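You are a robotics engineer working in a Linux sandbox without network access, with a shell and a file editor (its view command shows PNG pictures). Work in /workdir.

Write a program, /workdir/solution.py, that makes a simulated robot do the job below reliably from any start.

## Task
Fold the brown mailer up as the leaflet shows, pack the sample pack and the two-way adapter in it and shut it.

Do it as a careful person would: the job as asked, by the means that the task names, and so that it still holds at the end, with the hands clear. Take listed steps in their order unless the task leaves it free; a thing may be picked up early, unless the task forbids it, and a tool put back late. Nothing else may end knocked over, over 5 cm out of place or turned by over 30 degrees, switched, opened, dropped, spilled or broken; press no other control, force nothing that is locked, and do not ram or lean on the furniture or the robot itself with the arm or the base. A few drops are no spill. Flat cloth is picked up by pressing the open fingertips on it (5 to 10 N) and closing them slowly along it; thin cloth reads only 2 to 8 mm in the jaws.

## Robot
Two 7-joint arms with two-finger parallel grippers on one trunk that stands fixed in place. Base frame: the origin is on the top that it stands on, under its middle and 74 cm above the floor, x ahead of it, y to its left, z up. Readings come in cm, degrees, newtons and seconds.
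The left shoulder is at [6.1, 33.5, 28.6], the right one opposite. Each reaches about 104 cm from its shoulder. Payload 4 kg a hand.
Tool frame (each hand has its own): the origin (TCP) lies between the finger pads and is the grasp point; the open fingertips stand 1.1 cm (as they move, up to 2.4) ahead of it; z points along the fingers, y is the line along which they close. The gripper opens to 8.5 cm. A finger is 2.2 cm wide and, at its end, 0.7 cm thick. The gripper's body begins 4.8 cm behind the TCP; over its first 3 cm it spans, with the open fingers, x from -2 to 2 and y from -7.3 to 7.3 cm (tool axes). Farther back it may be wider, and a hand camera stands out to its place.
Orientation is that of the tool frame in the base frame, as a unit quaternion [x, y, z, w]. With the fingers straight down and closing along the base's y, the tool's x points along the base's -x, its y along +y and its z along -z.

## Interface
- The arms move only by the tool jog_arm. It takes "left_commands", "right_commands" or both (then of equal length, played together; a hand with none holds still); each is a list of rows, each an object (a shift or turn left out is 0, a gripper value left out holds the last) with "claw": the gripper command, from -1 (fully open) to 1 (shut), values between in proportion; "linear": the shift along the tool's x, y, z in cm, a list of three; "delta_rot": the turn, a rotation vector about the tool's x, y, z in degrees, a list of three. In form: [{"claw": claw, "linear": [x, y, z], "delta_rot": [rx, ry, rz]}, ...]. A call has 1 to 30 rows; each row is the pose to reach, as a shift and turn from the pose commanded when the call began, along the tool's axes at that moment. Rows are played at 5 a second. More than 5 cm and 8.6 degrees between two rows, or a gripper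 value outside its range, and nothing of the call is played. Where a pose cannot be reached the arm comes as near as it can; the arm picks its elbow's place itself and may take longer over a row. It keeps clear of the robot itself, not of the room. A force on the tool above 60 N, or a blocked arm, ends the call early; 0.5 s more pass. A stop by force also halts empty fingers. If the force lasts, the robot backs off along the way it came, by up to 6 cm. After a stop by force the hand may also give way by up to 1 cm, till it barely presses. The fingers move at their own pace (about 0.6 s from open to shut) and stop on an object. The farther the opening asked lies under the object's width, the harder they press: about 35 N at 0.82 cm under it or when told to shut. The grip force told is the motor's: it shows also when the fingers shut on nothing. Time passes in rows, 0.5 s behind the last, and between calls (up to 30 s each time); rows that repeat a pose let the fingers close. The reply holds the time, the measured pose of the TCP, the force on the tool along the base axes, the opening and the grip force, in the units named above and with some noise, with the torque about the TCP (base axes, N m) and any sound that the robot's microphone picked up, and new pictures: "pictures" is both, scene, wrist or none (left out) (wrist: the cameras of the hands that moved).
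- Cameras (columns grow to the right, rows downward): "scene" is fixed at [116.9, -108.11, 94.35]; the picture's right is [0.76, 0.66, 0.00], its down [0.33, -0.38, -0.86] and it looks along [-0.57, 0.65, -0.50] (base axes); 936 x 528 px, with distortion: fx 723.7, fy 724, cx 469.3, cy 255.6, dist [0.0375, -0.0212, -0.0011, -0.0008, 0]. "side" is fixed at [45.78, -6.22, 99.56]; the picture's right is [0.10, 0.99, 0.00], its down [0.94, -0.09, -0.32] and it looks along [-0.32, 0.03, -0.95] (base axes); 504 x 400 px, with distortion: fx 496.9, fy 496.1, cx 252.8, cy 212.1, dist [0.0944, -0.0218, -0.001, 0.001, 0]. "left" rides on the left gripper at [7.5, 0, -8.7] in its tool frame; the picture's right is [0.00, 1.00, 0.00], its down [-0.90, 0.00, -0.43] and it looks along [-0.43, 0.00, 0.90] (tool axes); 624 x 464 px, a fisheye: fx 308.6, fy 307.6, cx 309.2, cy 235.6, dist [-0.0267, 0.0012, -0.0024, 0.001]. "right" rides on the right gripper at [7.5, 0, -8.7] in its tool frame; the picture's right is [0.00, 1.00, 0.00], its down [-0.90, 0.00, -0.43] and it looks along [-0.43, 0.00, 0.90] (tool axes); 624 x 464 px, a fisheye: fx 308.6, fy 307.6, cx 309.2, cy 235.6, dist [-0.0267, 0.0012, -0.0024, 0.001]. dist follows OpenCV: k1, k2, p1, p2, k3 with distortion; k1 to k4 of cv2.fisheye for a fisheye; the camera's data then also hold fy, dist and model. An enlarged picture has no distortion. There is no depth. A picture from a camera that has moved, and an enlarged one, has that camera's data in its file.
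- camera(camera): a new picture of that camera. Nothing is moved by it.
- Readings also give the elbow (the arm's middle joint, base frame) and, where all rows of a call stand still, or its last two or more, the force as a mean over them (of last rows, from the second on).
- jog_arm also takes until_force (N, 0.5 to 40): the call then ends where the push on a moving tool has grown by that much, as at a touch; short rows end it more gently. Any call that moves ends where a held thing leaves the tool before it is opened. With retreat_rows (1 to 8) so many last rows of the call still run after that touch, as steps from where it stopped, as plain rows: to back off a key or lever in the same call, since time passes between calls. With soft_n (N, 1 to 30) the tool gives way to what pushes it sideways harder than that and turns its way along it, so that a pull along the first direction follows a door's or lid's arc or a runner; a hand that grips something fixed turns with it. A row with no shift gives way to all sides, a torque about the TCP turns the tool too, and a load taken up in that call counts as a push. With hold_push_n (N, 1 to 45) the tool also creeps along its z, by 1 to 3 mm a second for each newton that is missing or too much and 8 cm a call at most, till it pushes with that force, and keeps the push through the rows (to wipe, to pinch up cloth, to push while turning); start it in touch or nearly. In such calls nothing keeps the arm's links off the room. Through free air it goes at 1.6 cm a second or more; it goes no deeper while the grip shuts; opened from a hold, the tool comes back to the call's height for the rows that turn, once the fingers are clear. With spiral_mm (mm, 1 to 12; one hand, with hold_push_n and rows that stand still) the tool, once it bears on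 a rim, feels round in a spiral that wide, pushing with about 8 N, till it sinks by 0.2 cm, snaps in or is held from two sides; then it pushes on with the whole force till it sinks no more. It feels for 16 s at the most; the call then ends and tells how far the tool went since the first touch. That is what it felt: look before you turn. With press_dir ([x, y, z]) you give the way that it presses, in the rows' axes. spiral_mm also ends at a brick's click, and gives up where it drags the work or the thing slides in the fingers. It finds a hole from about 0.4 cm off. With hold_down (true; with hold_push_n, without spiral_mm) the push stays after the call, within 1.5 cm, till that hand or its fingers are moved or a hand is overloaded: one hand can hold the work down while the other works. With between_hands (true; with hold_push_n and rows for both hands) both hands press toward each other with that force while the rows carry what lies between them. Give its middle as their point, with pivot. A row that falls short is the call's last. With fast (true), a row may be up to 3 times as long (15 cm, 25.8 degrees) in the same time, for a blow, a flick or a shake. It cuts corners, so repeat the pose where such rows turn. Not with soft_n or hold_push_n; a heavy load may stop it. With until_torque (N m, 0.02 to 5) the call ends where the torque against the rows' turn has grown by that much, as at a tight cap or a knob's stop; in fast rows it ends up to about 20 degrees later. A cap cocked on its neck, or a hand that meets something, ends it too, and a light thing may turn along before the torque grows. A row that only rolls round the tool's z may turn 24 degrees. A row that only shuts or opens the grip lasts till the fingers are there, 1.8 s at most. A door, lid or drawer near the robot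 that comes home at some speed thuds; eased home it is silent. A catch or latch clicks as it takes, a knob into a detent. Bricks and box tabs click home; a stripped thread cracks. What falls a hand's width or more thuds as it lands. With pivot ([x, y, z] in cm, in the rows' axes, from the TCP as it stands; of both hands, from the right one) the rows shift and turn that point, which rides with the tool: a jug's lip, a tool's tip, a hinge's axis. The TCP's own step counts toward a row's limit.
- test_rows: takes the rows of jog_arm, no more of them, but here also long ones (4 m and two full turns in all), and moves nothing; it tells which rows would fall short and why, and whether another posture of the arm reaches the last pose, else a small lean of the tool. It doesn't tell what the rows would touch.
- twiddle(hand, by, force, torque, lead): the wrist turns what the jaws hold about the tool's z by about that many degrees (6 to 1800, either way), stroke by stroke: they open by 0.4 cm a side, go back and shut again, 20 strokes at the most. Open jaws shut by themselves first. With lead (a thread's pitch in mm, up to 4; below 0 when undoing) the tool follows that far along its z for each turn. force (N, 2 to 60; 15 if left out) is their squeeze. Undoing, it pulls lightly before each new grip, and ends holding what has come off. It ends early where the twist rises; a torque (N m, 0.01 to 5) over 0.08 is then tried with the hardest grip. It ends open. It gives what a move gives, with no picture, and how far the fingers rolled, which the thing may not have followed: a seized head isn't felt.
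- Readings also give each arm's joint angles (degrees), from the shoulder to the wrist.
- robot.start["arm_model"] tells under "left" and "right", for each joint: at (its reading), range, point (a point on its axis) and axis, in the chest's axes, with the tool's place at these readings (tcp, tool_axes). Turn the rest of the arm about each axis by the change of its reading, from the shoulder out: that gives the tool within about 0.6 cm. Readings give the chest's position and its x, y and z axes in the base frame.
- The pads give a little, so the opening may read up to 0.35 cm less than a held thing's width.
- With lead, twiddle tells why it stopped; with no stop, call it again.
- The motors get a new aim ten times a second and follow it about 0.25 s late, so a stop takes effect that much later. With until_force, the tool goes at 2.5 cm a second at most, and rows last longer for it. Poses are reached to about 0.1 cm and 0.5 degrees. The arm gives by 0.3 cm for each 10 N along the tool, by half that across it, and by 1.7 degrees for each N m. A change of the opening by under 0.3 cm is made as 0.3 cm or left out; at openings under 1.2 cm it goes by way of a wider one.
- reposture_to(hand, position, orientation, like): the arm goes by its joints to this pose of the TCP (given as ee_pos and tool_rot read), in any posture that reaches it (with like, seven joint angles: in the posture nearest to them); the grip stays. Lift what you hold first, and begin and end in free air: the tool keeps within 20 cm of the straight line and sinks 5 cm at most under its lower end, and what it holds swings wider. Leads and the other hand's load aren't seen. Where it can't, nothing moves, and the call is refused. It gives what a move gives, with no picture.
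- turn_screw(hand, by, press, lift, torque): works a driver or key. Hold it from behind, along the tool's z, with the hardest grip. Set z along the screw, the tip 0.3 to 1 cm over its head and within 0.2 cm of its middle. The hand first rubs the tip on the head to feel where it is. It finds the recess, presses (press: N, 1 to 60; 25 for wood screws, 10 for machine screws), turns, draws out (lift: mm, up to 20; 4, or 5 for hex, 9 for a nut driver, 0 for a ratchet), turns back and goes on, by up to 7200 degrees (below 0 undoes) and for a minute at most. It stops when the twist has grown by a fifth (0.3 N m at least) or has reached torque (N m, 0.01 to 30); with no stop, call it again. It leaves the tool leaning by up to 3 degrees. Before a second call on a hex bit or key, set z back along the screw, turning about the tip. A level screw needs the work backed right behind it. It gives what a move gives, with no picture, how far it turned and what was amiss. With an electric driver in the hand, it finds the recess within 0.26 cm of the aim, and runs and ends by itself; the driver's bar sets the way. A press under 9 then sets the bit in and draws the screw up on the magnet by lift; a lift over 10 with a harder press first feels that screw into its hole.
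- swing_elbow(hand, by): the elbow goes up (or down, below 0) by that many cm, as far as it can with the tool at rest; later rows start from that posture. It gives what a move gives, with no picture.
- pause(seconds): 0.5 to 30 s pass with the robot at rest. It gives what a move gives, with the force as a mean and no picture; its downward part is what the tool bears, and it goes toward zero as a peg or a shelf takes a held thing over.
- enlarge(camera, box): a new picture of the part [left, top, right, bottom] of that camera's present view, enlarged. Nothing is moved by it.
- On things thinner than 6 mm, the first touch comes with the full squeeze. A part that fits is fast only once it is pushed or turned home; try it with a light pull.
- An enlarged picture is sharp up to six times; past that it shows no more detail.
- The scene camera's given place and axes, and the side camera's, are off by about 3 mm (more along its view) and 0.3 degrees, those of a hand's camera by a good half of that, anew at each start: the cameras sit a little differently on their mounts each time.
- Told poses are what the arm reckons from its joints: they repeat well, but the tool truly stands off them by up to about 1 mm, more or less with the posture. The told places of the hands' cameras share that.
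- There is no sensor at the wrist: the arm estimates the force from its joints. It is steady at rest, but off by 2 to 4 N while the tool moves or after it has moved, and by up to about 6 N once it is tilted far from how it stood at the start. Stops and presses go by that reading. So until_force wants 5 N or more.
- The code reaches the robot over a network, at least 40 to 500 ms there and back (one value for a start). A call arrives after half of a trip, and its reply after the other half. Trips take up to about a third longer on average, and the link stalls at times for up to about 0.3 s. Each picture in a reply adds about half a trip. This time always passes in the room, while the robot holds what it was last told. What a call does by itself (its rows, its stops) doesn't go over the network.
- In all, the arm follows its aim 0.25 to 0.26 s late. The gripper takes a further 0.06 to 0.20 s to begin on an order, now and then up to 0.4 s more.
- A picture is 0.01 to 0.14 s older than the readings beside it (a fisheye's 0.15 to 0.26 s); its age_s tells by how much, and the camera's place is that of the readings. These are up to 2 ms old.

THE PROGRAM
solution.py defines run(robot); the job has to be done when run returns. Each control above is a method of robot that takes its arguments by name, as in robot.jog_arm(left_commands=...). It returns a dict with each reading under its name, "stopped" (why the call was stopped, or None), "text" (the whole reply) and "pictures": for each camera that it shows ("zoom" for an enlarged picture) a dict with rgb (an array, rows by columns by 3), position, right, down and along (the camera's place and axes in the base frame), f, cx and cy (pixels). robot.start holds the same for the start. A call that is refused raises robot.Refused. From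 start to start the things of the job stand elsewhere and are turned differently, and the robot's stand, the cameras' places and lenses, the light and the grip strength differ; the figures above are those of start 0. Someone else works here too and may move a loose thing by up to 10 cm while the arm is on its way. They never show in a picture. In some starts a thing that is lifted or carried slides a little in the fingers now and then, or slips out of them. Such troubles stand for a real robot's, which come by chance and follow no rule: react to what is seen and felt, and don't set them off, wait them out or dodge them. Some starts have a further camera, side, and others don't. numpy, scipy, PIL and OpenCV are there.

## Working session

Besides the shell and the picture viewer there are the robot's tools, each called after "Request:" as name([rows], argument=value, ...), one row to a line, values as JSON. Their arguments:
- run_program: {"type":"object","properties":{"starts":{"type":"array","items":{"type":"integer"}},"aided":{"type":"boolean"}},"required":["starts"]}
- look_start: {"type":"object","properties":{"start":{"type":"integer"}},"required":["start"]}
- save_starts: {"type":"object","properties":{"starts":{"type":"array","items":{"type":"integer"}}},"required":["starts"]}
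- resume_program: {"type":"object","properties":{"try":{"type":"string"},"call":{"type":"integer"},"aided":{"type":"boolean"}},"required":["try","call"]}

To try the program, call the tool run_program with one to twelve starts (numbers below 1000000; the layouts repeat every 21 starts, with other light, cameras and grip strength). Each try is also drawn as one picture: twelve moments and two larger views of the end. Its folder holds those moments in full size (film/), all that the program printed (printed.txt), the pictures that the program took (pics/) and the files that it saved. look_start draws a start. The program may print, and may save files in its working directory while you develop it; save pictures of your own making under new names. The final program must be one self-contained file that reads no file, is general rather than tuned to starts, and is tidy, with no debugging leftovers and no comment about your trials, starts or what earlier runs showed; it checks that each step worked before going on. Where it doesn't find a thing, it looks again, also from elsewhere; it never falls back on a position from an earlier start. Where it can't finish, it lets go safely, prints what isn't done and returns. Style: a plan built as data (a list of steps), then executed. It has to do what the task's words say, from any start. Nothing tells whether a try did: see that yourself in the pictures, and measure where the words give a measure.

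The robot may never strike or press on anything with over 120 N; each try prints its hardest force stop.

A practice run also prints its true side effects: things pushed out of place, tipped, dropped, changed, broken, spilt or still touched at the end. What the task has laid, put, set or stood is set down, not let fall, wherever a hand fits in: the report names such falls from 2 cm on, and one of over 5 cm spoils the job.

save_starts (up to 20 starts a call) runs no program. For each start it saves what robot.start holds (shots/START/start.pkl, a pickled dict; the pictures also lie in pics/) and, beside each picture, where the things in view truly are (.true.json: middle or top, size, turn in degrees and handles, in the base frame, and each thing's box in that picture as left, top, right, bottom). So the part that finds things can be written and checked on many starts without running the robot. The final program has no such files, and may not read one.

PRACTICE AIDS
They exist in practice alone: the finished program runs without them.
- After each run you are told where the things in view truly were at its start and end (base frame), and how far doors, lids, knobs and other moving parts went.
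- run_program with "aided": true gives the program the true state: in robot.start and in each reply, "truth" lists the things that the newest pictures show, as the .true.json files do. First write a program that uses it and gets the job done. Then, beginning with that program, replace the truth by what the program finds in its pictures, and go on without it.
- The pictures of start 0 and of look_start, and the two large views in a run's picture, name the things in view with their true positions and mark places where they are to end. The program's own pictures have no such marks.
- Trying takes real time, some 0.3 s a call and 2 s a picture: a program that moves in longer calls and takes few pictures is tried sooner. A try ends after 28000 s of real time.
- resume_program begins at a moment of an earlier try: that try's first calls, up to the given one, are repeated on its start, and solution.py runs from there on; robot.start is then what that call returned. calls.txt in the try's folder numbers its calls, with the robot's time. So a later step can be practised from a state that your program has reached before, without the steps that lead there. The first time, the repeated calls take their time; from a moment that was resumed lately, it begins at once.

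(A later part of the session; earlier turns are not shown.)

```bash
cd /workdir && cat src/a_head.py src/c_mot.py
```

```text
"""Folds a roll-end mailer, packs a sample pack and an adapter in it and shuts it.

Lengths are in cm, angles in degrees, forces in N. A hand is +1 (left) or -1 (right).
The mailer's frame has x along its floor and y toward its lid.
"""
import copy
import re
from collections import namedtuple
from itertools import product

import cv2
import numpy as np
from scipy.spatial import cKDTree
from scipy.spatial.distance import cdist
from scipy.spatial.transform import Rotation

LEFT, RIGHT = 1, -1
HANDS = (LEFT, RIGHT)
HAND_NAME = {LEFT: "left", RIGHT: "right"}


class Failed(Exception):
    """A step did not do what it should."""


def require(condition, complaint):
    if not condition:
        raise Failed(complaint)


# ---------------------------------------------------------------- geometry

def sin(angle):
    return np.sin(np.radians(angle))


def cos(angle):
    return np.cos(np.radians(angle))


def wrap(angle):
    return (angle + 180) % 360 - 180


def heading(angle):
    return np.array([cos(angle), sin(angle)])


def bearing(vector):
    return np.degrees(np.arctan2(vector[1], vector[0]))


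def unit(vectors):
    return vectors / (np.linalg.norm(vectors, axis=-1, keepdims=True) + 1e-12)


def turn(rotvec):
    return Rotation.from_rotvec(np.radians(rotvec)).as_matrix()


def rigid(rotation, shift):
    frame = np.eye(4)
    frame[:3, :3], frame[:3, 3] = rotation, shift
    return frame


def moved(frame, points):
    return np.asarray(points) @ frame[:3, :3].T + frame[:3, 3]


def lifted(points, z):
    return np.c_[points, np.full(len(points), z)]


def grid(xs, ys):
    return np.stack(np.meshgrid(xs, ys, indexing="ij"), -1).reshape(-1, 2)


def rectangle(x0, x1, y0, y1):
    return [(x0, y0), (x1, y0), (x1, y1), (x0, y1)]


def symmetric(half):
    return half + [(-x, y) for x, y in half[::-1]]


def shoulder(hand):
    return np.array([6.0, 33.0 * hand, 28.6])


class Eyes:
    """Takes pictures and keeps the corrections of the cameras' places and colours."""

    def __init__(self, robot, arms):
        self.robot, self.arms = robot, arms
        self.cameras = ["left", "right", "scene"]
        self.forget()

    def forget(self):
        self.mounts = {name: np.zeros(6) for name in self.cameras}
        self.gains = {name: np.ones(3) for name in self.cameras}

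    def views(self, cameras=None):
        return [View(name, self.robot.camera(camera=name)["pictures"][name], self.mounts[name], self.gains[name],
                     robot_balls(self.arms.reading, name)) for name in cameras or self.cameras]

    def balance(self, views):
        self.gains = {name: white_balance([view for view in views if view.name == name]) for name in self.cameras}
        for view in views:
            view.develop(self.gains[view.name])


# ---------------------------------------------------------------- moving
# A pose is [x, y, z of the fingertips, bearing of the hand's camera, lean toward x, lean toward y, opening].

UPPER_ARM, FOREARM = 42.08, 31.43
EASY_POSTURE = [0, 15, 0, 90, 0, 75, 0]


def pose(x, y, z, facing=0., lean=(0., 0.), opening=0.):
    return np.array([x, y, z, facing, *lean, opening], float)


def tool_axes(p):
    return turn([-p[5], p[4], 0]) @ turn([0, 0, p[3]]) @ np.diag([1., -1, -1])


def finger_reach(opening):
    """How far the fingertips stand ahead of the TCP."""
    return np.sqrt(32.5 - (max(opening, 0) / 2 - .6) ** 2) - 3.27


def frame_of(p):
    axes = tool_axes(p)
    return rigid(axes, p[:3] - finger_reach(p[6]) * axes[:, 2])


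def pose_of(frame, like):
    """The pose with this tool frame, with the opening and the winding of the pose `like`."""
    top = -frame[:3, 2]
    lean = unit(top[:2]) * np.degrees(np.arctan2(np.hypot(*top[:2]), top[2]))
    facing = bearing(turn([lean[1], -lean[0], 0]) @ frame[:3, 0])
    tip = frame[:3, 3] - finger_reach(like[6]) * top
    return pose(*tip, like[3] + wrap(facing - like[3]), lean, like[6])


def shifted(p, shift):
    return np.r_[p[:3] + shift, p[3:]]


def raised(p, height):
    return shifted(p, [0, 0, height])


def withdrawn(p, distance):
    return shifted(p, -distance * tool_axes(p)[:, 2])


def opened(p, opening):
    return np.r_[p[:6], opening]


def swung(p, point, rotvec):
    rotation = turn(rotvec)
    return pose_of(rigid(rotation, point - rotation @ point) @ frame_of(p), p)


def by_corner(p):
    """Raises a leaning hand so that the fingertips' lowest corner is at the pose's height."""
    axes = tool_axes(p)
    return raised(p, 1.1 * abs(axes[2, 0]) + (.75 + p[6] / 2) * abs(axes[2, 1]))


def wrist(p):
    lean = np.hypot(*p[4:6])
    return p[:3] + (30.95 + finger_reach(p[6])) * np.r_[unit(p[4:6]) * sin(lean), cos(lean)]


def elbow(hand, p):
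    """Where the elbow is when it points upward."""
    way = wrist(p) - shoulder(hand)
    span, way = np.linalg.norm(way), unit(way)
    along = (UPPER_ARM ** 2 - FOREARM ** 2 + span ** 2) / (2 * span)
    return shoulder(hand) + along * way + np.sqrt(max(UPPER_ARM ** 2 - along ** 2, 0)) * unit([0, 0, 1] - way[2] * way)


def cramp(hand, p):
    """How much nearer to its shoulder the wrist would be than the elbow allows."""
    return 25.3 - np.linalg.norm(wrist(p) - shoulder(hand))


def winding(hand, p):
    """About how far the last joint is turned from its middle."""
    return p[3] - bearing(wrist(p) - shoulder(hand))


def eased(hand, p, way=None):
    """Leans the hand that way, or else away from its shoulder, until the arm is not cramped."""
    p, way = p.copy(), unit((p[:3] - shoulder(hand))[:2]) if way is None else way
    while cramp(hand, p) > 0 and np.hypot(*p[4:6]) < 70:
        p[4:6] += .5 * way
    return p


class Arms:
    """Moves the hands along lists of poses."""

    def __init__(self, robot):
        self.robot, self.reading, self.aim, self.clicks = robot, robot.start, {}, 0
        for hand, name in HAND_NAME.items():
            outward = bearing(self.reading[name + "_ee_pos"] - shoulder(hand))
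            self.aim[hand] = pose(0, 0, 0, outward - hand * self.reading[name + "_joint angles"][6],
                                  opening=min(self.width(hand), 8.5))
        self.settle(HANDS)

    def width(self, hand):
        return self.reading[HAND_NAME[hand] + "_width"]

    def force(self, hand):
        return np.array(self.reading[HAND_NAME[hand] + "_contact_force"])

    def measured(self, hand):
        return pose_of(tool_frame(self.reading, hand), self.aim[hand])

    def settle(self, hands):
        self.aim.update({hand: self.measured(hand) for hand in hands})

    def rows(self, paths, step):
        """Cuts the paths into rows short enough for the arms, played together."""
        paths = {hand: path if isinstance(path, list) else [path] for hand, path in paths.items()}
        rows, last = [], self.aim
        for i in range(max(map(len, paths.values()))):
            goal = {hand: path[min(i, len(path) - 1)] for hand, path in paths.items()}
            changes = [goal[hand] - last[hand] for hand in paths]
            count = int(np.ceil(max(
                max((np.linalg.norm(d[:3]) + .042 * np.hypot(*d[4:6]) + .3 * abs(d[6])) / step,
                    (abs(d[3]) + np.hypot(*d[4:6])) / 8.3, 1) for d in changes)))
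            rows += [{hand: last[hand] + d * (k + 1) / count for hand, d in zip(paths, changes)}
                     for k in range(count)]
            last = goal
        return rows

    def commands(self, rows):
        commands = {}
        for hand in rows[0]:
            undo, rotvec, listed = np.linalg.inv(frame_of(self.aim[hand])), np.zeros(3), []
            for row in rows:
                step = undo @ frame_of(row[hand])
                short = np.degrees(Rotation.from_matrix(step[:3, :3]).as_rotvec())
                rotvec = min(short, short - 360 * unit(short), key=lambda way: np.linalg.norm(way - rotvec))
                listed.append({"linear": step[:3, 3].tolist(), "delta_rot": rotvec.tolist(),
                               "claw": float(np.clip(1 - row[hand][6] / 4.25, -1, 1))})
            commands[HAND_NAME[hand] + "_commands"] = listed
        return commands

    def move(self, paths, step=4.5, dwell=0, holding=False, slack=.9, **options):
        """Plays the paths, past rows that fall short by less than `slack`.

        Returns False where a touch that was asked for ended them.
        """
        rows = self.rows(paths, step)
        rows += rows[-1:] * dwell
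        for _ in range(25):
            widest_turn = max(abs(row[hand] - self.aim[hand])[3:6].sum() for row in rows[:30] for hand in row)
            count = 30 if widest_turn < 170 else 19
            batch, rows = rows[:count], rows[count:]
            self.reading = self.robot.jog_arm(**self.commands(batch), **options)
            self.aim.update(batch[-1])
            stopped, text = self.reading["stopped"], self.reading["text"]
            short = re.search(r"out of reach.*?row (\d+).*?short by ([\d.]+) cm", text)
            self.clicks += text.count("click")
            if stopped or short or "hold_push_n" in options:
                self.settle(paths)
            if stopped and "as was asked" in text:
                return False
            if short:
                require(float(short[2]) < slack, "an arm fell short")
                rows = batch[int(short[1]):] + rows
            elif stopped:
                require("left the tool" in text and not holding, str(stopped))
                rows = batch[int(re.search(r"stopped in row (\d+)", text)[1]):] + rows or batch[-1:]
            if not rows:
                return True
            if stopped or short:
                rows = self.rows({hand: [row[hand] for row in rows] for hand in paths}, max(step, 1.5 * slack))
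        raise Failed("an arm does not get on")

    def uncramped(self, paths, step):
        rows = self.rows(paths, step)
        return {hand: [eased(hand, row[hand]) for row in rows] for hand in paths}

    def travel(self, paths, step=4.4, **options):
        """Moves through free air, leaning away from the shoulder where the way passes near it."""
        self.move(self.uncramped(paths, step), slack=2.5, **options)
        self.settle(paths)

    def reaches(self, hand, path):
        """Whether the arm can follow the path from where it is."""
        rows = self.rows(self.uncramped({hand: path}, 6), 12)
        rows = rows[::-1 - len(rows) // 30][::-1]
        try:
            return "fall short" not in self.robot.test_rows(**self.commands(rows))["text"]
        except self.robot.Refused:
            return False

    def press(self, hand, force, path=None, rows=3):
        """Presses straight down, along the path if there is one, and keeps pressing until the hand is moved."""
        down = tool_axes(self.aim[hand]).T @ [0, 0, -1]
        self.move({hand: path or self.aim[hand]}, step=1.2, dwell=rows,
                  hold_push_n=force, hold_down=True, press_dir=down.tolist())

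    def rise(self, hand, height):
        self.move({hand: raised(self.aim[hand], height)})
        self.settle([hand])

    def lift_elbow(self, hand):
        self.reading = self.robot.swing_elbow(hand=HAND_NAME[hand], by=25)

    def is_tangled(self, hand):
        """Whether the arm's elbow is bent over backward or turned far from pointing up."""
        joints = self.reading[HAND_NAME[hand] + "_joint angles"]
        return joints[1] < 0 or abs(joints[2]) > 55

    def reposture(self, hand):
        tool = frame_of(self.aim[hand])
        self.reading = self.robot.reposture_to(
            hand=HAND_NAME[hand], position=tool[:3, 3].tolist(), like=EASY_POSTURE,
            orientation=Rotation.from_matrix(tool[:3, :3]).as_quat().tolist())
        self.settle([hand])

    def wait(self, seconds):
        self.reading = self.robot.pause(seconds=seconds)
```

```bash
cd /workdir && cat src/f_pack.py src/h_plan.py
```

```text
# ---------------------------------------------------------------- finding a way round the mailer

CARRY_HEIGHT = 9
POSTS = np.concatenate([chain([(0, 0, 2), (0, 0, 10)], 4.5), chain([(0, 0, 10), (0, 0, 60)], 2.2)]
                       + [chain([shoulder(hand) * [1, 1, 0], shoulder(hand)], 4) for hand in HANDS])


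def standing_card(job, box=None):
    """Points on what stands up of the mailer, and on a slope like the leaflet's if that is ahead."""
    points = (box or job.box).points("face")
    slope = [((job.backdrop or 200) + .5 * z, y, z) for y, z in grid(np.arange(-60, 61, 2), np.arange(0, 28, 2))]
    return cKDTree(np.r_[points[points[:, 2] > 1], slope])


def leeway(card, hand, p):
    """What a pose has to spare.

    In turn: to the card, the robot's posts, the table and the room behind the robot; in reach; at the last two joints.
    """
    tool, joints = frame_of(p), [shoulder(hand), elbow(hand, p), wrist(p)]
    balls = hand_balls(tool, p[6])
    load = chain([p[:3] + tool[:3, 0] * [k, k, 0] + [0, 0, 1.3] for k in (-3, 3)], 1.7)
    whole = np.r_[balls, load, chain(joints, 4.5)]
    bend = np.degrees(np.arccos(np.clip(unit(joints[2] - joints[1]) @ tool[:3, 2], -1, 1)))
    span = np.linalg.norm(joints[2] - joints[0])
    return np.array([(card.query(whole[:, :3])[0] - whole[:, 3]).min(),
                     (cdist(balls[:, :3], POSTS[:, :3]) - balls[:, 3:] - POSTS[:, 3]).min(),
                     moved(tool, (7.5, 0, -10.5))[2] - 4, (balls @ [1, 0, .35, -1]).min() + 11,
                     min(span - 25.29, 72 - span), 118 - bend, 162 - abs(winding(hand, p))])


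def route(job, hand, start, goal):
    """The shortest way for a hand, straight or by one turning point or over the lid, if there is any."""
    card = standing_card(job)
    ends = [leeway(card, hand, eased(hand, p)) for p in (start, goal)]
    needed = np.min(ends + [[1.4, 2.5, 0, 0, 0, 0, 0]], 0) - .1

    def level(p, z):
        return raised(p, max(z - p[2], 0))

    def length(a, b):
        return np.linalg.norm((b - a)[:3]) + .15 * abs(b - a)[3:6].sum()

    def is_free(a, b):
        poses = np.linspace(a, b, 2 + int(length(a, b) / 2.5))
        return all((leeway(card, hand, eased(hand, p)) > needed).all() for p in poses)

    first, last = level(start, CARRY_HEIGHT), level(goal, CARRY_HEIGHT)
    ways = [[], [level(start, 28), level(goal, 28)]]
    ways += [[np.r_[x, y, CARRY_HEIGHT + 1, like[3:]]] for like in (start, goal)
             for x, y in grid([16, 23, 30, 37, 43], np.arange(-48, 49, 8))]
    ways = [[first, *way, last] for way in ways]
    for way in sorted(ways, key=lambda way: sum(map(length, way, way[1:])) + 20 * (way[-2][0] > job.edge - 3)):
        if all(map(is_free, way, way[1:])):
            return way + [goal]
    return None


def follow(job, hand, goal, **options):
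    path = route(job, hand, job.arms.aim[hand], goal)
    require(path, "there is no way round the mailer")
    job.arms.travel({hand: path}, **options)


def retire(job, hands=HANDS):
    """Takes the hands back to their lookouts, the lower one first."""
    for hand in sorted(hands, key=lambda h: job.arms.aim[h][2]):
        path = not job.holds[hand] and route(job, hand, job.arms.aim[hand], hover(job, hand))
        if path:
            job.arms.travel({hand: path})
        else:
            clear(job, hand)


def untangle(job):
    """Takes each free arm that has wound itself up out into free air, and back with its elbow up."""
    arms = job.arms
    for hand in HANDS:
        if not job.holds[hand] and arms.is_tangled(hand):
            before = arms.aim[hand]
            arms.lift_elbow(hand)
            arms.travel({hand: [raised(before, max(20 - before[2], 0)), pose(38, 36 * hand, 22, opening=8.5)]})
            arms.reposture(hand)
            arms.travel({hand: hover(job, hand)})


# ---------------------------------------------------------------- packing

Grasp = namedtuple("Grasp", "hand facing lean")
PACKING_LEANS = (12, 20, 6, 28, 0, 34, 40)
ALL_LEANS = (12, 0, 20, -12, 28, -20, 34, -30, 40, -40, -50)


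def width_of(item):
    return np.ptp(item.parts["body"].corners[:, 1])


def on_item(item, grasp, height=0.):
    """The open hand across an item, leaning along its length."""
    facing = grasp.facing + wrap(2 * (item["yaw"] - grasp.facing)) / 2
    p = by_corner(pose(*item.centre, item["z"] + .35, facing, grasp.lean * heading(facing), width_of(item) + 2.4))
    return raised(p, height)


def in_box(job, item):
    """The item's outline in the mailer's frame."""
    return moved(np.linalg.inv(job.box.frames()[None]), item.points("rim"))


def is_packed(job, item):
    x, y, _ = in_box(job, item).T
    return abs(x).max() < 8.7 and abs(y).max() < 6.2


def is_beside(job, hand, item):
    return (item["y"] - job.box["y"]) * hand > 0


def possible_grasps(job, item, leans, box=None):
    """The grasps that suit the arms: first with the nearer arm, last leaning toward the room behind the robot."""
    card, options = standing_card(job, box), []
    for hand, flip, (rank, lean) in product(HANDS, (0, 180), enumerate(leans)):
        grasp = Grasp(hand, item["yaw"] + flip, lean)
        twist = winding(hand, on_item(item, grasp))
        grasp = grasp._replace(facing=grasp.facing + wrap(twist) - twist)
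        poses = [on_item(item, grasp, height) for height in (0, 4, CARRY_HEIGHT)]
        if min(leeway(card, hand, p).min() for p in poses) > 0:
            order = wrist(poses[0])[0] < -3, not is_beside(job, hand, item), rank + abs(grasp.facing) / 100
            options.append((order, grasp))
    return [grasp for _, grasp in sorted(options)]


def is_handy(job, item):
    """Whether the nearer arm can take the item for packing once the box stands with its lid up."""
    walls = set(job.box.parts) - {"floor", *job.box.branch("lid")}
    box = job.box.varied(dict.fromkeys(walls, 90)).at(*packing_place(job))
    return item["x"] > 12 and any(g.hand * item["y"] > 0 for g in possible_grasps(job, item, PACKING_LEANS, box))


def choose_grasp(job, item, leans, destinations):
    """A grasp on the item and one of its `destinations` that an arm can reach, if there are any."""
    arms, card = job.arms, standing_card(job)
    for grasp in possible_grasps(job, item, leans):
        hand, above = grasp.hand, on_item(item, grasp, CARRY_HEIGHT)
        aside = hover(job, -hand) if is_beside(job, hand, item) else pose(42, -45 * hand, 42, -40 * hand, (-20, 0), 8)
        if np.linalg.norm((arms.aim[-hand] - aside)[:3]) > 3:
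            arms.travel({-hand: aside})
        there = route(job, hand, arms.aim[hand], above)
        if there and arms.reaches(hand, there + [on_item(item, grasp)]):
            for goal in [p for p in destinations(grasp) if leeway(card, hand, p).min() > 0][:3]:
                on = route(job, hand, opened(above, goal[6]), goal)
                if on and arms.reaches(hand, there + on):
                    return grasp, goal
    retire(job)
    return None


def look_for(job, name):
    """Looks for an item where it last lay, then all over the table, then from other places."""
    def search_views():
        views = job.eyes.views()
        return name in job.found and job.sight(name, views, job.items[name].centre) or job.sight(name, views)

    item = search_views()
    if not item:
        for x, y, facing in ((32, 32, 0), (job.box["x"] + 3, 13, 20), (21, 50, 90), (20, 13, -60), (36, 44, 90)):
            job.arms.travel({h: [raised(job.arms.aim[h], max(28 - job.arms.aim[h][2], 0)),
                                 pose(x, y * h, 28, facing * h, opening=8)] for h in HANDS})
            item = search_views()
            if item:
                break
        retire(job)
    return item


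def look_closely(job, hand, name):
    """Checks with the hand's camera that the item lies where it was seen."""
    place = job.items[name].centre
    item = job.sight(name, job.eyes.views((HAND_NAME[hand], "scene")), place, least=.55)
    require(item and np.linalg.norm(item.centre - place) < 1.5, f"the {name} has moved")
    return item


def pick(job, name, grasp):
    """Picks an item up. Returns its frame in the tool's."""
    arms, hand = job.arms, grasp.hand
    follow(job, hand, on_item(job.items[name], grasp, CARRY_HEIGHT))
    arms.travel({hand: on_item(look_closely(job, hand, name), grasp, 4)})
    item = look_closely(job, hand, name)
    require(arms.move({hand: on_item(item, grasp)}, step=.5, until_force=10), f"a finger has landed on the {name}")
    job.holds[hand] = name
    arms.move({hand: opened(arms.aim[hand], width_of(item) - .9)}, step=.5, dwell=2)
    check_pinch(job, hand, width_of(item) - .2)
    in_hand = np.linalg.inv(tool_frame(arms.reading, hand)) @ item.frames()[None]
    arms.move({hand: raised(arms.aim[hand], 2)}, step=1, holding=True)
    return in_hand


def held(job, name, hand, in_hand):
    """Looks how the item sits in the hand now. Returns its outline in the tool's frame."""
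    check_pinch(job, hand, width_of(job.items[name]) - .2)
    views = [view.past(job.box) for view in job.eyes.views()]
    tool = tool_frame(job.arms.reading, hand)
    frame = tool @ in_hand
    yaw, pitch, _ = Rotation.from_matrix(frame[:3, :3]).as_euler("ZYX", degrees=True)
    guess = job.items[name].varied({**dict(zip("xyz", frame[:3, 3])), "yaw": yaw, "pitch": pitch})
    doubts = {"x": .7, "y": .7, "z": .5, "yaw": 2, "pitch": 10}
    seen = [fit(shape.at(*(guess.centre + slide * heading(yaw)), yaw), views, doubts, reaches=(1, .7, .4, .3))
            for slide in (0, -1.5, 1.5) for shape in looks_of(guess)]
    item = guess.varied(max([guess] + seen, key=lambda one: support(one, views)).state)
    return moved(np.linalg.inv(tool), item.points("rim"))


def set_down(job, hand, p, outline, ground, tolerance):
    """Sets the held outline down at the pose's place, on ground that may be `tolerance` higher than told."""
    arms, name = job.arms, job.holds[hand]
    points = moved(frame_of(p), outline)
    job.items[name] = job.items[name].at(*p[:2], p[3])
    p = shifted(p, np.r_[p[:2] - points[:, :2].mean(0), ground + .05 - points[:, 2].min()])
    arms.move({hand: raised(p, max(arms.aim[hand][2] - p[2], 2))}, step=1, holding=True)
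    if arms.move({hand: raised(p, 2.5)}, step=.5, holding=True, until_force=10):
        arms.move({hand: p}, step=.4, holding=True, until_force=10)
    require(arms.measured(hand)[2] - p[2] < tolerance, "something is in the way")
    arms.move({hand: opened(arms.aim[hand], width_of(job.items[name]) + .7)}, dwell=2)
    job.holds[hand] = None
    arms.travel({hand: [withdrawn(arms.aim[hand], 3), raised(withdrawn(arms.aim[hand], 3), 7)]}, step=2)


def put_down(job, hand):
    """Lowers what the hand may still hold until it rests on something, and lets go."""
    arms, width = job.arms, width_of(job.items[job.holds[hand]])
    if abs(arms.width(hand) - width) < .6:
        arms.travel({hand: raised(arms.aim[hand], .6 - arms.aim[hand][2])}, step=.5, until_force=8)
    let_go(job, hand, width + 1)


def free_spots(job, name, room_at):
    """Bare places on the table that are handy for packing and where `room_at` tells enough room, the best first."""
    others = [job.items[other].centre for other in job.found - {name}] + [shoulder(hand)[:2] for hand in HANDS]
    handy, views = np.array([min(job.edge - 7, 29), 34]), job.overview + job.views
    spots, found = grid(np.arange(job.edge - 6, 15, -2), np.r_[-48:-21:2, 22:49:2]), []
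    cost = np.linalg.norm(abs(spots) - handy, axis=1) + .2 * np.linalg.norm(spots - job.items[name].centre, axis=1)
    for spot in spots[np.argsort(cost)]:
        if cdist([spot], others).min() > 13 and room_at(spot) > 6 and all(np.linalg.norm(spot - s) > 5 for s in found):
            patch = lifted(spot + grid(np.arange(-4, 5), np.arange(-5, 6)), 0)
            table, other = evidence(views, is_table, patch)
            if (other > 2 * (table + evidence(views, is_card, patch)[0])).mean() < .12:
                found.append(spot)
    return found[:4]


def carry_aside(job, name, room_at):
    """Takes an item to a free spot. Returns whether there was a way to."""
    item, spots, card = job.items[name], free_spots(job, name, room_at), standing_card(job)

    def is_roomy(hand, p):
        return cramp(hand, p) < -1.5 and leeway(card, hand, p)[0] > 1

    def destinations(grasp):
        poses = [pose(*spot, CARRY_HEIGHT, facing, grasp.lean * heading(facing), width_of(item) - .9)
                 for spot in spots for facing in (0, grasp.facing)]
        poses = [p for p in poses if all(is_roomy(grasp.hand, raised(p, -z)) for z in (0, 4, 8))]
        return sorted(poses, key=lambda p: not is_handy(job, item.at(*p[[0, 1, 3]])))

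    choice = spots and choose_grasp(job, item, ALL_LEANS, destinations)
    if choice:
        grasp, goal = choice
        in_hand = pick(job, name, grasp)
        follow(job, grasp.hand, goal, step=3, holding=True)
        set_down(job, grasp.hand, goal, held(job, name, grasp.hand, in_hand), 0, .9)
        retire(job)
    return bool(choice)


def push_out(job, name, room_at):
    """Pushes an item that no arm can grasp away from the robot. Returns whether there was a way to."""
    arms, item, card = job.arms, job.items[name], standing_card(job)
    hand = LEFT if is_beside(job, LEFT, item) else RIGHT
    base = shoulder(hand)[None, :2]
    goals = [goal for goal in grid([17, 21, 25], hand * np.arange(17, 48, 2))
             if goal[0] < job.edge - 6 and cdist([goal], base) > 16 and np.linalg.norm(goal - item.centre) > 5]
    for goal in sorted(goals, key=lambda goal: np.linalg.norm(goal - item.centre)):
        line, way = np.linspace(item.centre, goal, 8), unit(goal - item.centre)
        if min(map(room_at, line[4:])) < 4.5 or cdist(line[1:], base).min() < 8.5:
            continue
        rear = ((item.points("rim")[:, :2] - item.centre) @ way).min()
        line = np.linspace(item.centre + (rear - 3.5) * way, goal + (rear - 1) * way, 8)
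        for facing in bearing(line[3] - base[0]) + np.array([0, -30, 30, -60, 60]):
            path = [by_corner(eased(hand, pose(*xy, .4, facing, opening=1.5))) for xy in line]
            above = eased(hand, raised(path[0], 4))
            there = min(leeway(card, hand, p).min() for p in path) > 0 and route(job, hand, arms.aim[hand], above)
            if there and arms.reaches(hand, there + path):
                arms.travel({hand: there})
                require(arms.move({hand: path[0]}, step=.5, until_force=10), f"a finger has landed on the {name}")
                arms.move({hand: path}, step=.6, until_force=15)
                job.items[name] = item.at(*goal, item["yaw"])
                arms.travel({hand: [shifted(arms.aim[hand], np.r_[-way, z]) for z in (0, 5)]})
                retire(job, [hand])
                return True
    return False


def move_aside(job, name, room_at):
    """Moves an item to where `room_at` tells enough room, by way of a place where it can be grasped if need be."""
    card = job.box.points("face")[:, :2]

    def room(spot):
        return min(room_at(spot[None]), cdist([spot], card).min())

    if not carry_aside(job, name, room):
        require(push_out(job, name, room), f"the {name} is out of reach")
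        require(look_for(job, name), f"the {name} is not in sight")
        carry_aside(job, name, room)


def make_room(job, name, at_work_place):
    """Lays an item aside if it is in the way of the folding or, at the work place, awkward to take for packing."""
    def places(names):
        return [job.box.place] * 2 if at_work_place else work_route(job, names)

    def is_amiss():
        job.look()
        item = look_for(job, name)
        return item and (at_work_place and not is_handy(job, item)
                         or room_for_work(job, item.points("rim"), places(job.found)) < .8)

    if is_amiss():
        way = places(job.found - {name})
        move_aside(job, name, lambda spot: room_for_work(job, spot, way))
        require(not is_amiss(), f"the {name} is still in the way")


def pack(job, name):
    """Lays an item in its half of the box, tipping the hand so that the knuckles clear the side wall."""
    require(gape_of(job, 91, 75, 60, 45) > 62, "the lid has been knocked forward")
    item = look_for(job, name)
    require(item, f"the {name} is not in sight")
    if is_packed(job, item):
        return
    inside = [job.items[other] for other in job.found - {name} if is_packed(job, job.items[other])]
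    side = -np.sign(in_box(job, inside[0])[:, 0].mean()) if inside else np.sign(in_box(job, item)[:, 0].mean())

    def over_half(grasp, tilt=0.):
        return at(job.box, side, 5.5 - width_of(item) / 2, .3, CARRY_HEIGHT + 1, 0, -tilt,
                  -np.clip(grasp.lean, 12, 28), width_of(item) - .9)

    choice = choose_grasp(job, item, PACKING_LEANS, lambda grasp: [over_half(grasp)])
    if not choice:
        move_aside(job, name, lambda spot: abs(spot[0, 1] - job.box["y"]) - 17)
        raise Failed(f"the {name} could not be packed from where it lay")
    grasp, goal = choice
    in_hand = pick(job, name, grasp)
    follow(job, grasp.hand, goal, step=3, holding=True)
    job.look()
    outline = held(job, name, grasp.hand, in_hand)
    set_down(job, grasp.hand, over_half(grasp, 9), outline, FLOOR_TOP, .9 + ITEM_TOP * len(inside))
    job.arms.travel({grasp.hand: at(job.box, grasp.hand, 0, -1.5, 14, 0, 0, -3, 8)})
    item = job.sight(name, job.eyes.views([HAND_NAME[grasp.hand]]), job.box.centre, least=.4)
    retire(job)
    require(item and is_packed(job, item), f"the {name} is not in the box")

# ---------------------------------------------------------------- the plan

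Step = namedtuple("Step", "what action arguments tries needed", defaults=[True])
LEAD, OTHER = "lead hand", "other hand"

PLAN = [
    Step("find the mailer", survey, (), 3),
    Step("stand a back ear up as a handle", raise_handle, (LEAD,), 3),
    Step("turn the mailer round", turn_round, (LEAD,), 3),
    Step("lay the sample pack out of the way", make_room, ("sample pack", False), 3, needed=False),
    Step("lay the adapter out of the way", make_room, ("adapter", False), 3, needed=False),
    Step("fold the front wall up", raise_front, (), 4),
    Step("slide the mailer out to the work place", carry_blank, (), 4),
    Step("lay the sample pack within reach", make_room, ("sample pack", True), 3, needed=False),
    Step("lay the adapter within reach", make_room, ("adapter", True), 3, needed=False),
    Step("fold the first front ear in", fold_front_ear, (OTHER,), 3),
    Step("fold the first back ear in", fold_back_ear, (OTHER,), 4),
    Step("fold the second front ear in", fold_front_ear, (LEAD,), 3),
    Step("fold the second back ear in", fold_back_ear, (LEAD,), 4),
    Step("set the front wall upright", true_front, (LEAD,), 2),
    Step("fold the back wall up", raise_back, (LEAD,), 4),
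    Step("bring the mailer before the robot", centre_box, (LEAD,), 3),
    Step("roll the first side wall in", roll_side, (LEAD,), 4),
    Step("change hands", take_wall, (LEAD,), 2),
    Step("roll the second side wall in", roll_side, (OTHER,), 4),
    Step("set the box back from the table's edge", set_box_back, (LEAD,), 3),
    Step("pack the sample pack", pack, ("sample pack",), 6),
    Step("pack the adapter", pack, ("adapter",), 6),
    Step("fold the lid's wings in", fold_wings, (OTHER,), 1),
    Step("crease the tuck flap", crease_tuck, (OTHER,), 2),
    Step("shut the lid", shut_lid, (OTHER,), 2),
]


def steadies(job, hand):
    """Whether the hand keeps the half-folded mailer in shape."""
    pinches = job.holds[hand] in ("back ear", "side wall") and .1 < job.arms.width(hand) < 1.4
    return pinches or job.holds[hand] == "press"


def back_off(job, hands):
    """Lets go of whatever the hands hold and takes them clear of the work."""
    for hand in sorted(hands, key=lambda h: job.arms.aim[h][2]):
        try:
            if job.holds[hand] in job.items:
                put_down(job, hand)
            elif job.holds[hand] not in (None, "press"):
                let_go(job, hand, min(job.arms.width(hand) + 2.5, 8.5))
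            retire(job, [hand])
        except (Failed, job.arms.robot.Refused) as trouble:
            print(f"The {HAND_NAME[hand]} hand could not back off: {trouble}.")


def carry_out(job, step):
    for _ in range(step.tries):
        hands = {LEAD: job.lead, OTHER: -job.lead}
        try:
            untangle(job)
            step.action(job, *[hands.get(argument, argument) for argument in step.arguments])
            return True
        except (Failed, job.arms.robot.Refused) as trouble:
            print(f"Trouble with '{step.what}': {trouble}.")
            back_off(job, [hand for hand in HANDS if not steadies(job, hand)])
    back_off(job, HANDS)
    return False


def run(robot):
    job = Job(robot)
    for number, step in enumerate(PLAN):
        if not carry_out(job, step) and step.needed:
            print("Not done: " + "; ".join(left.what for left in PLAN[number:]) + ".")
            return
    print("The mailer is folded, packed and shut.")
```

```bash
cd /workdir && cat src/d_job.py src/g_shut.py
```

```text
# ---------------------------------------------------------------- what is known of the job

WALL, FLOOR_TOP, ITEM_TOP = 6.3, .3, 1.9
ROOM_BEFORE_LEAFLET = 14
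PLACE_DOUBTS = {"x": 1.5, "y": 1.5, "yaw": 5}


def looks_of(block):
    """The block as a whole and, as its sides may lie in deep shade, its top alone."""
    top = copy.copy(block)
    top.parts = {"body": Part(block.parts["body"].corners, ITEM_TOP, ITEM_TOP - .2)}
    return block, top


class Job:
    def __init__(self, robot):
        self.arms = Arms(robot)
        self.eyes = Eyes(robot, self.arms)
        self.box = Thing("mailer", mailer_parts(), is_card)
        self.items = {
            "sample pack": Thing("sample pack", {"body": Part(rectangle(-4.5, 4.5, -2.5, 2.5), ITEM_TOP)}, is_blue),
            "adapter": Thing("adapter", {"body": Part(rectangle(-2.7, 2.7, -2, 2), ITEM_TOP)}, is_white)}
        self.found = set()
        self.folds = {}
        self.holds = dict.fromkeys(HANDS)
        self.edge = self.table_end = self.backdrop = None
        self.lead = RIGHT
        self.views, self.overview = [], []

    def fitted(self, guess, **changes):
        doubts = {**PLACE_DOUBTS, **dict.fromkeys(self.folds, 4)}
        return fit(guess, self.views, doubts, **changes)

    def look(self):
        """Finds the mailer anew, folded as far as the job has come."""
        self.views = self.eyes.views()
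        guess = self.box.varied(self.folds)
        box = self.fitted(guess)
        if support(box, self.views) < .6:
            around = [(c - 15, c + 15) for c in guess.centre]
            others = search(guess, self.views, *around, guess["yaw"] + np.arange(-48, 49, 4), keep=2)
            box = max([box] + [self.fitted(other) for other in others], key=lambda b: support(b, self.views))
        require(support(box, self.views) > .35, "the mailer does not look as it should")
        self.box = box
        return box

    def angle(self, key, choices):
        """Looks how far a hinge is folded. The expected angle comes first among the choices."""
        self.folds[key] = choices[0]
        self.look()
        box = likeliest(self.box, self.views, [{key: a} for a in choices], self.box.branch(key))
        self.folds[key] = box[key]
        self.box = self.fitted(box)
        self.folds[key] = self.box[key]
        return self.box[key]

    def sight(self, name, views, near=None, least=.72):
        """Looks for an item in the views, near a place or all over the table."""
        views = [view.past(self.box) for view in views]
        known = self.items[name].varied({"z": 0, "pitch": 0})
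        spans = [(-8, self.table_end + 1), (-56, 56)] if near is None else [(c - 13, c + 13) for c in near]
        guesses = search(known, views, *spans, np.arange(0, 180, 10), True, 8 if near is None else 3)
        items = [fit(shape, views, {"x": 2, "y": 2, "yaw": 20}, reaches=(1.2, .8, .5, .4, .3))
                 for guess in [known] * (name in self.found) + guesses for shape in looks_of(guess)]
        credits = [credit(item, views) + .2 * (name in self.found and np.linalg.norm(item.centre - known.centre) < 1)
                   for item in items]
        if max(credits) < least:
            return None
        self.items[name] = known.varied(items[np.argmax(credits)].state)
        self.found.add(name)
        return self.items[name]


def at(box, hand, x, y, z, facing=0., lean_x=0., lean_y=0., opening=0.):
    """A pose given in the mailer's frame, mirrored for the right hand."""
    rotation = turn([0, 0, box["yaw"]])[:2, :2]
    return pose(*(box.centre + rotation @ [hand * x, y]), z, box["yaw"] - 90 + hand * facing,
                rotation @ [hand * lean_x, lean_y], opening)


def head_on(box):
    """The mailer's frame, turned half round if the lid points away from the robot."""
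    return box.varied({"yaw": box["yaw"] % 180})


def front_of(box):
    return heading(box["yaw"] - 90)


def within_reach(box, hand, *place, **hand_pose):
    """As `at`, leaning toward the mailer's front as far as the arm needs, with z at the lowest corner."""
    return by_corner(eased(hand, at(box, hand, *place, **hand_pose), front_of(box)))


def hover(job, hand):
    return pose(max(job.box["x"] + 2, 30), job.box["y"] + 18 * hand, 17, 70 * hand, opening=8.5)


def clear(job, *hands):
    """Lifts empty hands off the work, to where their cameras see it."""
    arms, paths = job.arms, {}
    for hand in hands:
        if job.holds[hand] == "press":
            arms.rise(hand, 3)
        job.holds[hand] = None
        paths[hand] = [raised(arms.aim[hand], max(12 - arms.aim[hand][2], 0)), hover(job, hand)]
    arms.travel(paths)


def press_floor(job, hand, x, y, lean, force):
    def spot():
        return within_reach(head_on(job.box), hand, x, y, FLOOR_TOP + .3, lean_x=lean)
    job.arms.travel({hand: [raised(job.arms.aim[hand], max(12 - job.arms.aim[hand][2], 0)), raised(spot(), 11)]})
    job.look()
    job.arms.travel({hand: [raised(spot(), 11), spot()]})
    job.holds[hand] = "press"
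    job.arms.press(hand, force)
    job.look()
    if np.linalg.norm((spot() - job.arms.aim[hand])[:2]) > 1.5:
        clear(job, hand)
        raise Failed("the mailer has moved")


def hold_floor(job, hand, x=4.2, y=1.2, lean=13.):
    """This hand holds the floor down, the other is free, and the mailer's place is fresh."""
    if job.holds[-hand]:
        clear(job, -hand)
    if job.holds[hand] == "press":
        job.look()
    else:
        press_floor(job, hand, x, y, lean, 40)


def pinch(job, hand, p, thickness, what):
    job.holds[hand] = what
    job.arms.move({hand: opened(p, 0)}, step=.5, dwell=2)
    check_pinch(job, hand, thickness)


def check_pinch(job, hand, thickness):
    require(-.2 < job.arms.width(hand) - thickness < .4, f"the {job.holds[hand]} is not between the fingers")


def let_go(job, hand, opening=3., distance=7.):
    arms = job.arms
    arms.move({hand: opened(arms.aim[hand], opening)}, step=.5, dwell=1)
    job.holds[hand] = None
    arms.travel({hand: withdrawn(arms.aim[hand], distance)})


# ---------------------------------------------------------------- finding everything

def table_end(views, y):
    """How far ahead of the robot the bare table ends."""
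    xs = np.arange(12, 70, .2)
    points = lifted(grid(xs, y + np.arange(-25, 26)), 0)
    table, other = evidence(views, is_table, points)
    card = evidence(views, is_card, points)[0]
    return xs[np.cumsum((table - other + card).reshape(len(xs), -1).sum(1)).argmax()]


def survey(job):
    """Looks from several sides, with the flat blank as the cameras' calibration target.

    The lid points to the leaflet. Where that is ahead, the work is kept short of it as of a table's edge.
    """
    arms, eyes = job.arms, job.eyes
    everywhere = (-5, 55), (-40, 40), np.arange(-180, 180, 4)
    middle = search(job.box, eyes.views(), *everywhere, ring=True)[0]["y"] / 2
    eyes.forget()
    views = []
    for facing, apart in ((-90, 18), (0, 24), (90, 14)):
        arms.travel({h: pose(33, middle + h * apart, 24, h * facing, opening=8.5) for h in HANDS})
        views += eyes.views(eyes.cameras if facing >= 0 else HAND_NAME.values())
    eyes.balance(views)
    box = search(job.box, views, *everywhere, ring=True)[0]
    box = fit(box, views, {"x": 3, "y": 3, "yaw": 8}, eyes.mounts, reaches=(2, 1.5, 1, .7, .4, .3, .3))
    require(min(support(box, views[:2]), support(box, views[-4:])) > .6, "the flat mailer is not found")
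    job.box, job.overview = box.varied({"yaw": wrap(box["yaw"] - 90) + 90}), views
    job.edge = job.table_end = table_end(views, box["y"])
    if sin(box["yaw"]) < 0:
        job.backdrop, job.edge = job.table_end, job.table_end - ROOM_BEFORE_LEAFLET
        job.lead = RIGHT if box["y"] > 0 else LEFT
    for name in job.items:
        job.sight(name, views)
    clear(job, *HANDS)


# ---------------------------------------------------------------- shutting the lid
# The lid's `gape` is 0 when it is shut and 90 when it stands upright.

def gape_of(job, *choices):
    back = job.folds["back"]
    job.angle("lid", [180 - back - gape for gape in choices])
    return 180 - job.box["back"] - job.box["lid"]


def on_wing(box, hand, angle, gape, opening=0., away=0.):
    p = at(box, hand, 8.25 + 2.8 * cos(angle), 6.2 - 2.8 * sin(angle), 13.85,
           90 - angle, 4 * cos(angle), -4 * sin(angle), opening)
    return withdrawn(swung(p, at(box, LEFT, 0, 6.2, 6.45)[:3], (90 - gape) * np.r_[heading(box["yaw"]), 0]), away)


def on_lid(box, hand, gape, above=0.):
    return by_corner(at(box, hand, 3, 6.75 - 5.5 * cos(gape) + .15 * sin(gape),
                        6.45 + 5.5 * sin(gape) + .15 * cos(gape) + above, 90))


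def heel(box, hand, ahead, height):
    """A hand leaning forward, by its fingertips' rear edge, from the box's middle and the walls' top."""
    return at(box, hand, 0, -ahead - 1.1 * cos(12), 6.45 + height - 1.1 * sin(12), 0, 0, -12)


def on_tuck(box, hand, gape, slope, along=3.3, above=0.):
    """On the tuck flap, which rises by `slope` from the lid's edge."""
    off = .15 + above
    return heel(box, hand, -5.85 + 11.43 * cos(gape) + along * cos(slope) - off * sin(slope),
                11.43 * sin(gape) + along * sin(slope) + off * cos(slope))


def fold_wings(job, hand):
    """Both hands turn the wings in and lower the lid; this hand then presses the lid down to crease it."""
    arms = job.arms
    for h in HANDS:
        arms.lift_elbow(h)
    gape, box = gape_of(job, 91, 80, 70, 100), job.box
    low = 43 if job.backdrop else 38

    def drop_wing(h):
        arms.move({h: on_wing(box, h, 90, low)}, step=.5)
        arms.move({h: opened(arms.aim[h], 2.6)}, step=.5, dwell=2)
        job.holds[h] = None
        aside = np.r_[6 * h * heading(box["yaw"]), 3]
        away = withdrawn(arms.aim[h], 4.5)
        arms.travel({h: [away, shifted(away, aside), shifted(away, 1.5 * aside) * [1, 1, 1, 1, .6, .6, 1]]}, step=2)

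    arms.travel({h: [shifted(on_wing(box, h, 0, gape, 3.5, 7), np.r_[9 * h * heading(box["yaw"]), 0]),
                     on_wing(box, h, 0, gape, 3.5, 6)] for h in HANDS})
    arms.move({h: on_wing(box, h, 0, gape, 3.5) for h in HANDS})
    job.holds = dict.fromkeys(HANDS, "wing")
    arms.move({h: on_wing(box, h, 0, gape) for h in HANDS}, step=.5, dwell=2)
    for h in HANDS:
        check_pinch(job, h, .3)
    arms.move({h: [on_wing(box, h, a, gape + (93 - gape) * a / 98) for a in [*range(8, 89, 8), 98]] for h in HANDS})
    arms.move({h: [raised(on_wing(box, h, 98, g), -.1) for g in np.linspace(88, low, 10)] for h in HANDS})
    for h in HANDS:
        check_pinch(job, h, .3)
    job.folds.update({"lid": 90 - low, "back": 90, ("wing", LEFT): 90, ("wing", RIGHT): 90})
    drop_wing(hand)
    arms.travel({hand: [at(box, hand, 18, -5, 24, 45), on_lid(box, hand, low, 10), on_lid(box, hand, low, 1)]})
    box = job.look()
    arms.move({hand: on_lid(box, hand, low)}, step=.5)
    drop_wing(-hand)
    arms.move({hand: [on_lid(box, hand, g) for g in (37, 30, 22, 14, 7, 0, -1)]}, dwell=10)
    require(arms.measured(hand)[2] - arms.aim[hand][2] < .5, "the lid does not go down")
    arms.move({hand: [on_lid(box, hand, g) for g in (7, 14, 22, 30, 37, 43)] + [on_lid(box, hand, 43, 8)]})
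    clear(job, *HANDS)
    require(gape_of(job, 27, 15, 40, 55, 70, 85) < 48, "the lid has sprung open")


def hold_box(job, hand):
    """Presses on the top of a side wall."""
    if job.holds[hand] != "press":
        p = at(job.look(), hand, 9.95, 2.5, 6.8, 90, 10)
        job.arms.travel({hand: [raised(p, 10), p]})
        job.holds[hand] = "press"
        job.arms.press(hand, 30)
        require(job.arms.aim[hand][2] > 6, "the side wall was missed")
    return job.look()


def crease_tuck(job, hand):
    """Breaks the tuck flap's crease over the front wall, then pushes the flap under the lid."""
    arms, box = job.arms, hold_box(job, -hand)
    arms.travel({hand: [raised(on_tuck(box, hand, 40, 40, 4.9, 2), 2) + [0, 12 * hand, 0, 0, 0, 0, 0],
                        on_tuck(box, hand, 40, 40, 4.9, 2)]})
    arms.move({hand: [on_tuck(box, hand, g, g, 4.9, g / 20) for g in (30, 20, 10, 3)]})
    for angles in ((0, 8, 16, 24), (32, 40, 48), (55, 61)):
        arms.move({hand: [heel(box, hand, 6.05 + (4.4 - a / 150) * cos(a), .2 - (4.4 - a / 150) * sin(a))
                          for a in angles]}, step=.6, dwell=1)
    arms.move({hand: [heel(box, hand, 10, -2.5), heel(box, hand, 13, -.3)]}, step=1, dwell=2)
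    arms.move({hand: [heel(box, hand, *k) for k in ((10, -.3), (8.5, 0), (7, .6), (5.5, .8), (3.6, .8))]}, step=.6)
    arms.wait(3)
    arms.move({hand: heel(box, hand, 13, .8)}, step=1)
    arms.travel({hand: heel(box, hand, 14, 14)})
    job.folds.update({"lid": 50, "tuck": 60})
    gape_of(job, 40, 30, 20, 50)
    require(job.angle("tuck", (60, 75, 45, 30, 15, 0)) > 37, "the tuck flap is not creased")


def shut_lid(job, hand):
    """Steers the tuck flap in behind the front wall and presses the lid home."""
    arms, box = job.arms, hold_box(job, -hand)
    arms.travel({hand: [heel(box, hand, 13, 14), on_tuck(box, hand, 50, -8, above=2)]})
    arms.move({hand: [on_tuck(box, hand, g, g - 58) for g in (50, 44, 38, 33)]}, step=1)
    bending = (33, -35), (33, -45), (33, -55), (33, -65), (34, -75), (34, -86)
    lowering = (29, -87), (24, -86), (20, -85)
    for path in (bending, lowering):
        arms.move({hand: [on_tuck(box, hand, *k) for k in path]}, step=.6)
    off = on_tuck(box, hand, 20, -84, above=1.2)
    arms.move({hand: [off, raised(off, 7)]}, step=2)
    arms.travel({hand: [at(box, hand, 0, -3.5, z, 0, 0, -5) for z in (14, 11)]})
    arms.move({hand: at(box, hand, 0, -3.5, 6.6, 0, 0, -5)}, step=.6, dwell=5)
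    arms.rise(hand, 6)
    clear(job, *HANDS)
    job.folds["tuck"] = 90
    arms.travel({h: at(box, h, 15, 7, 18, 85) for h in HANDS})
    gape = gape_of(job, 0, 22, 40)
    clear(job, *HANDS)
    require(gape < 7, "the lid does not stay shut")
    require(job.angle("tuck", (90, 60, 30)) > 75, "the tuck flap is outside")
```

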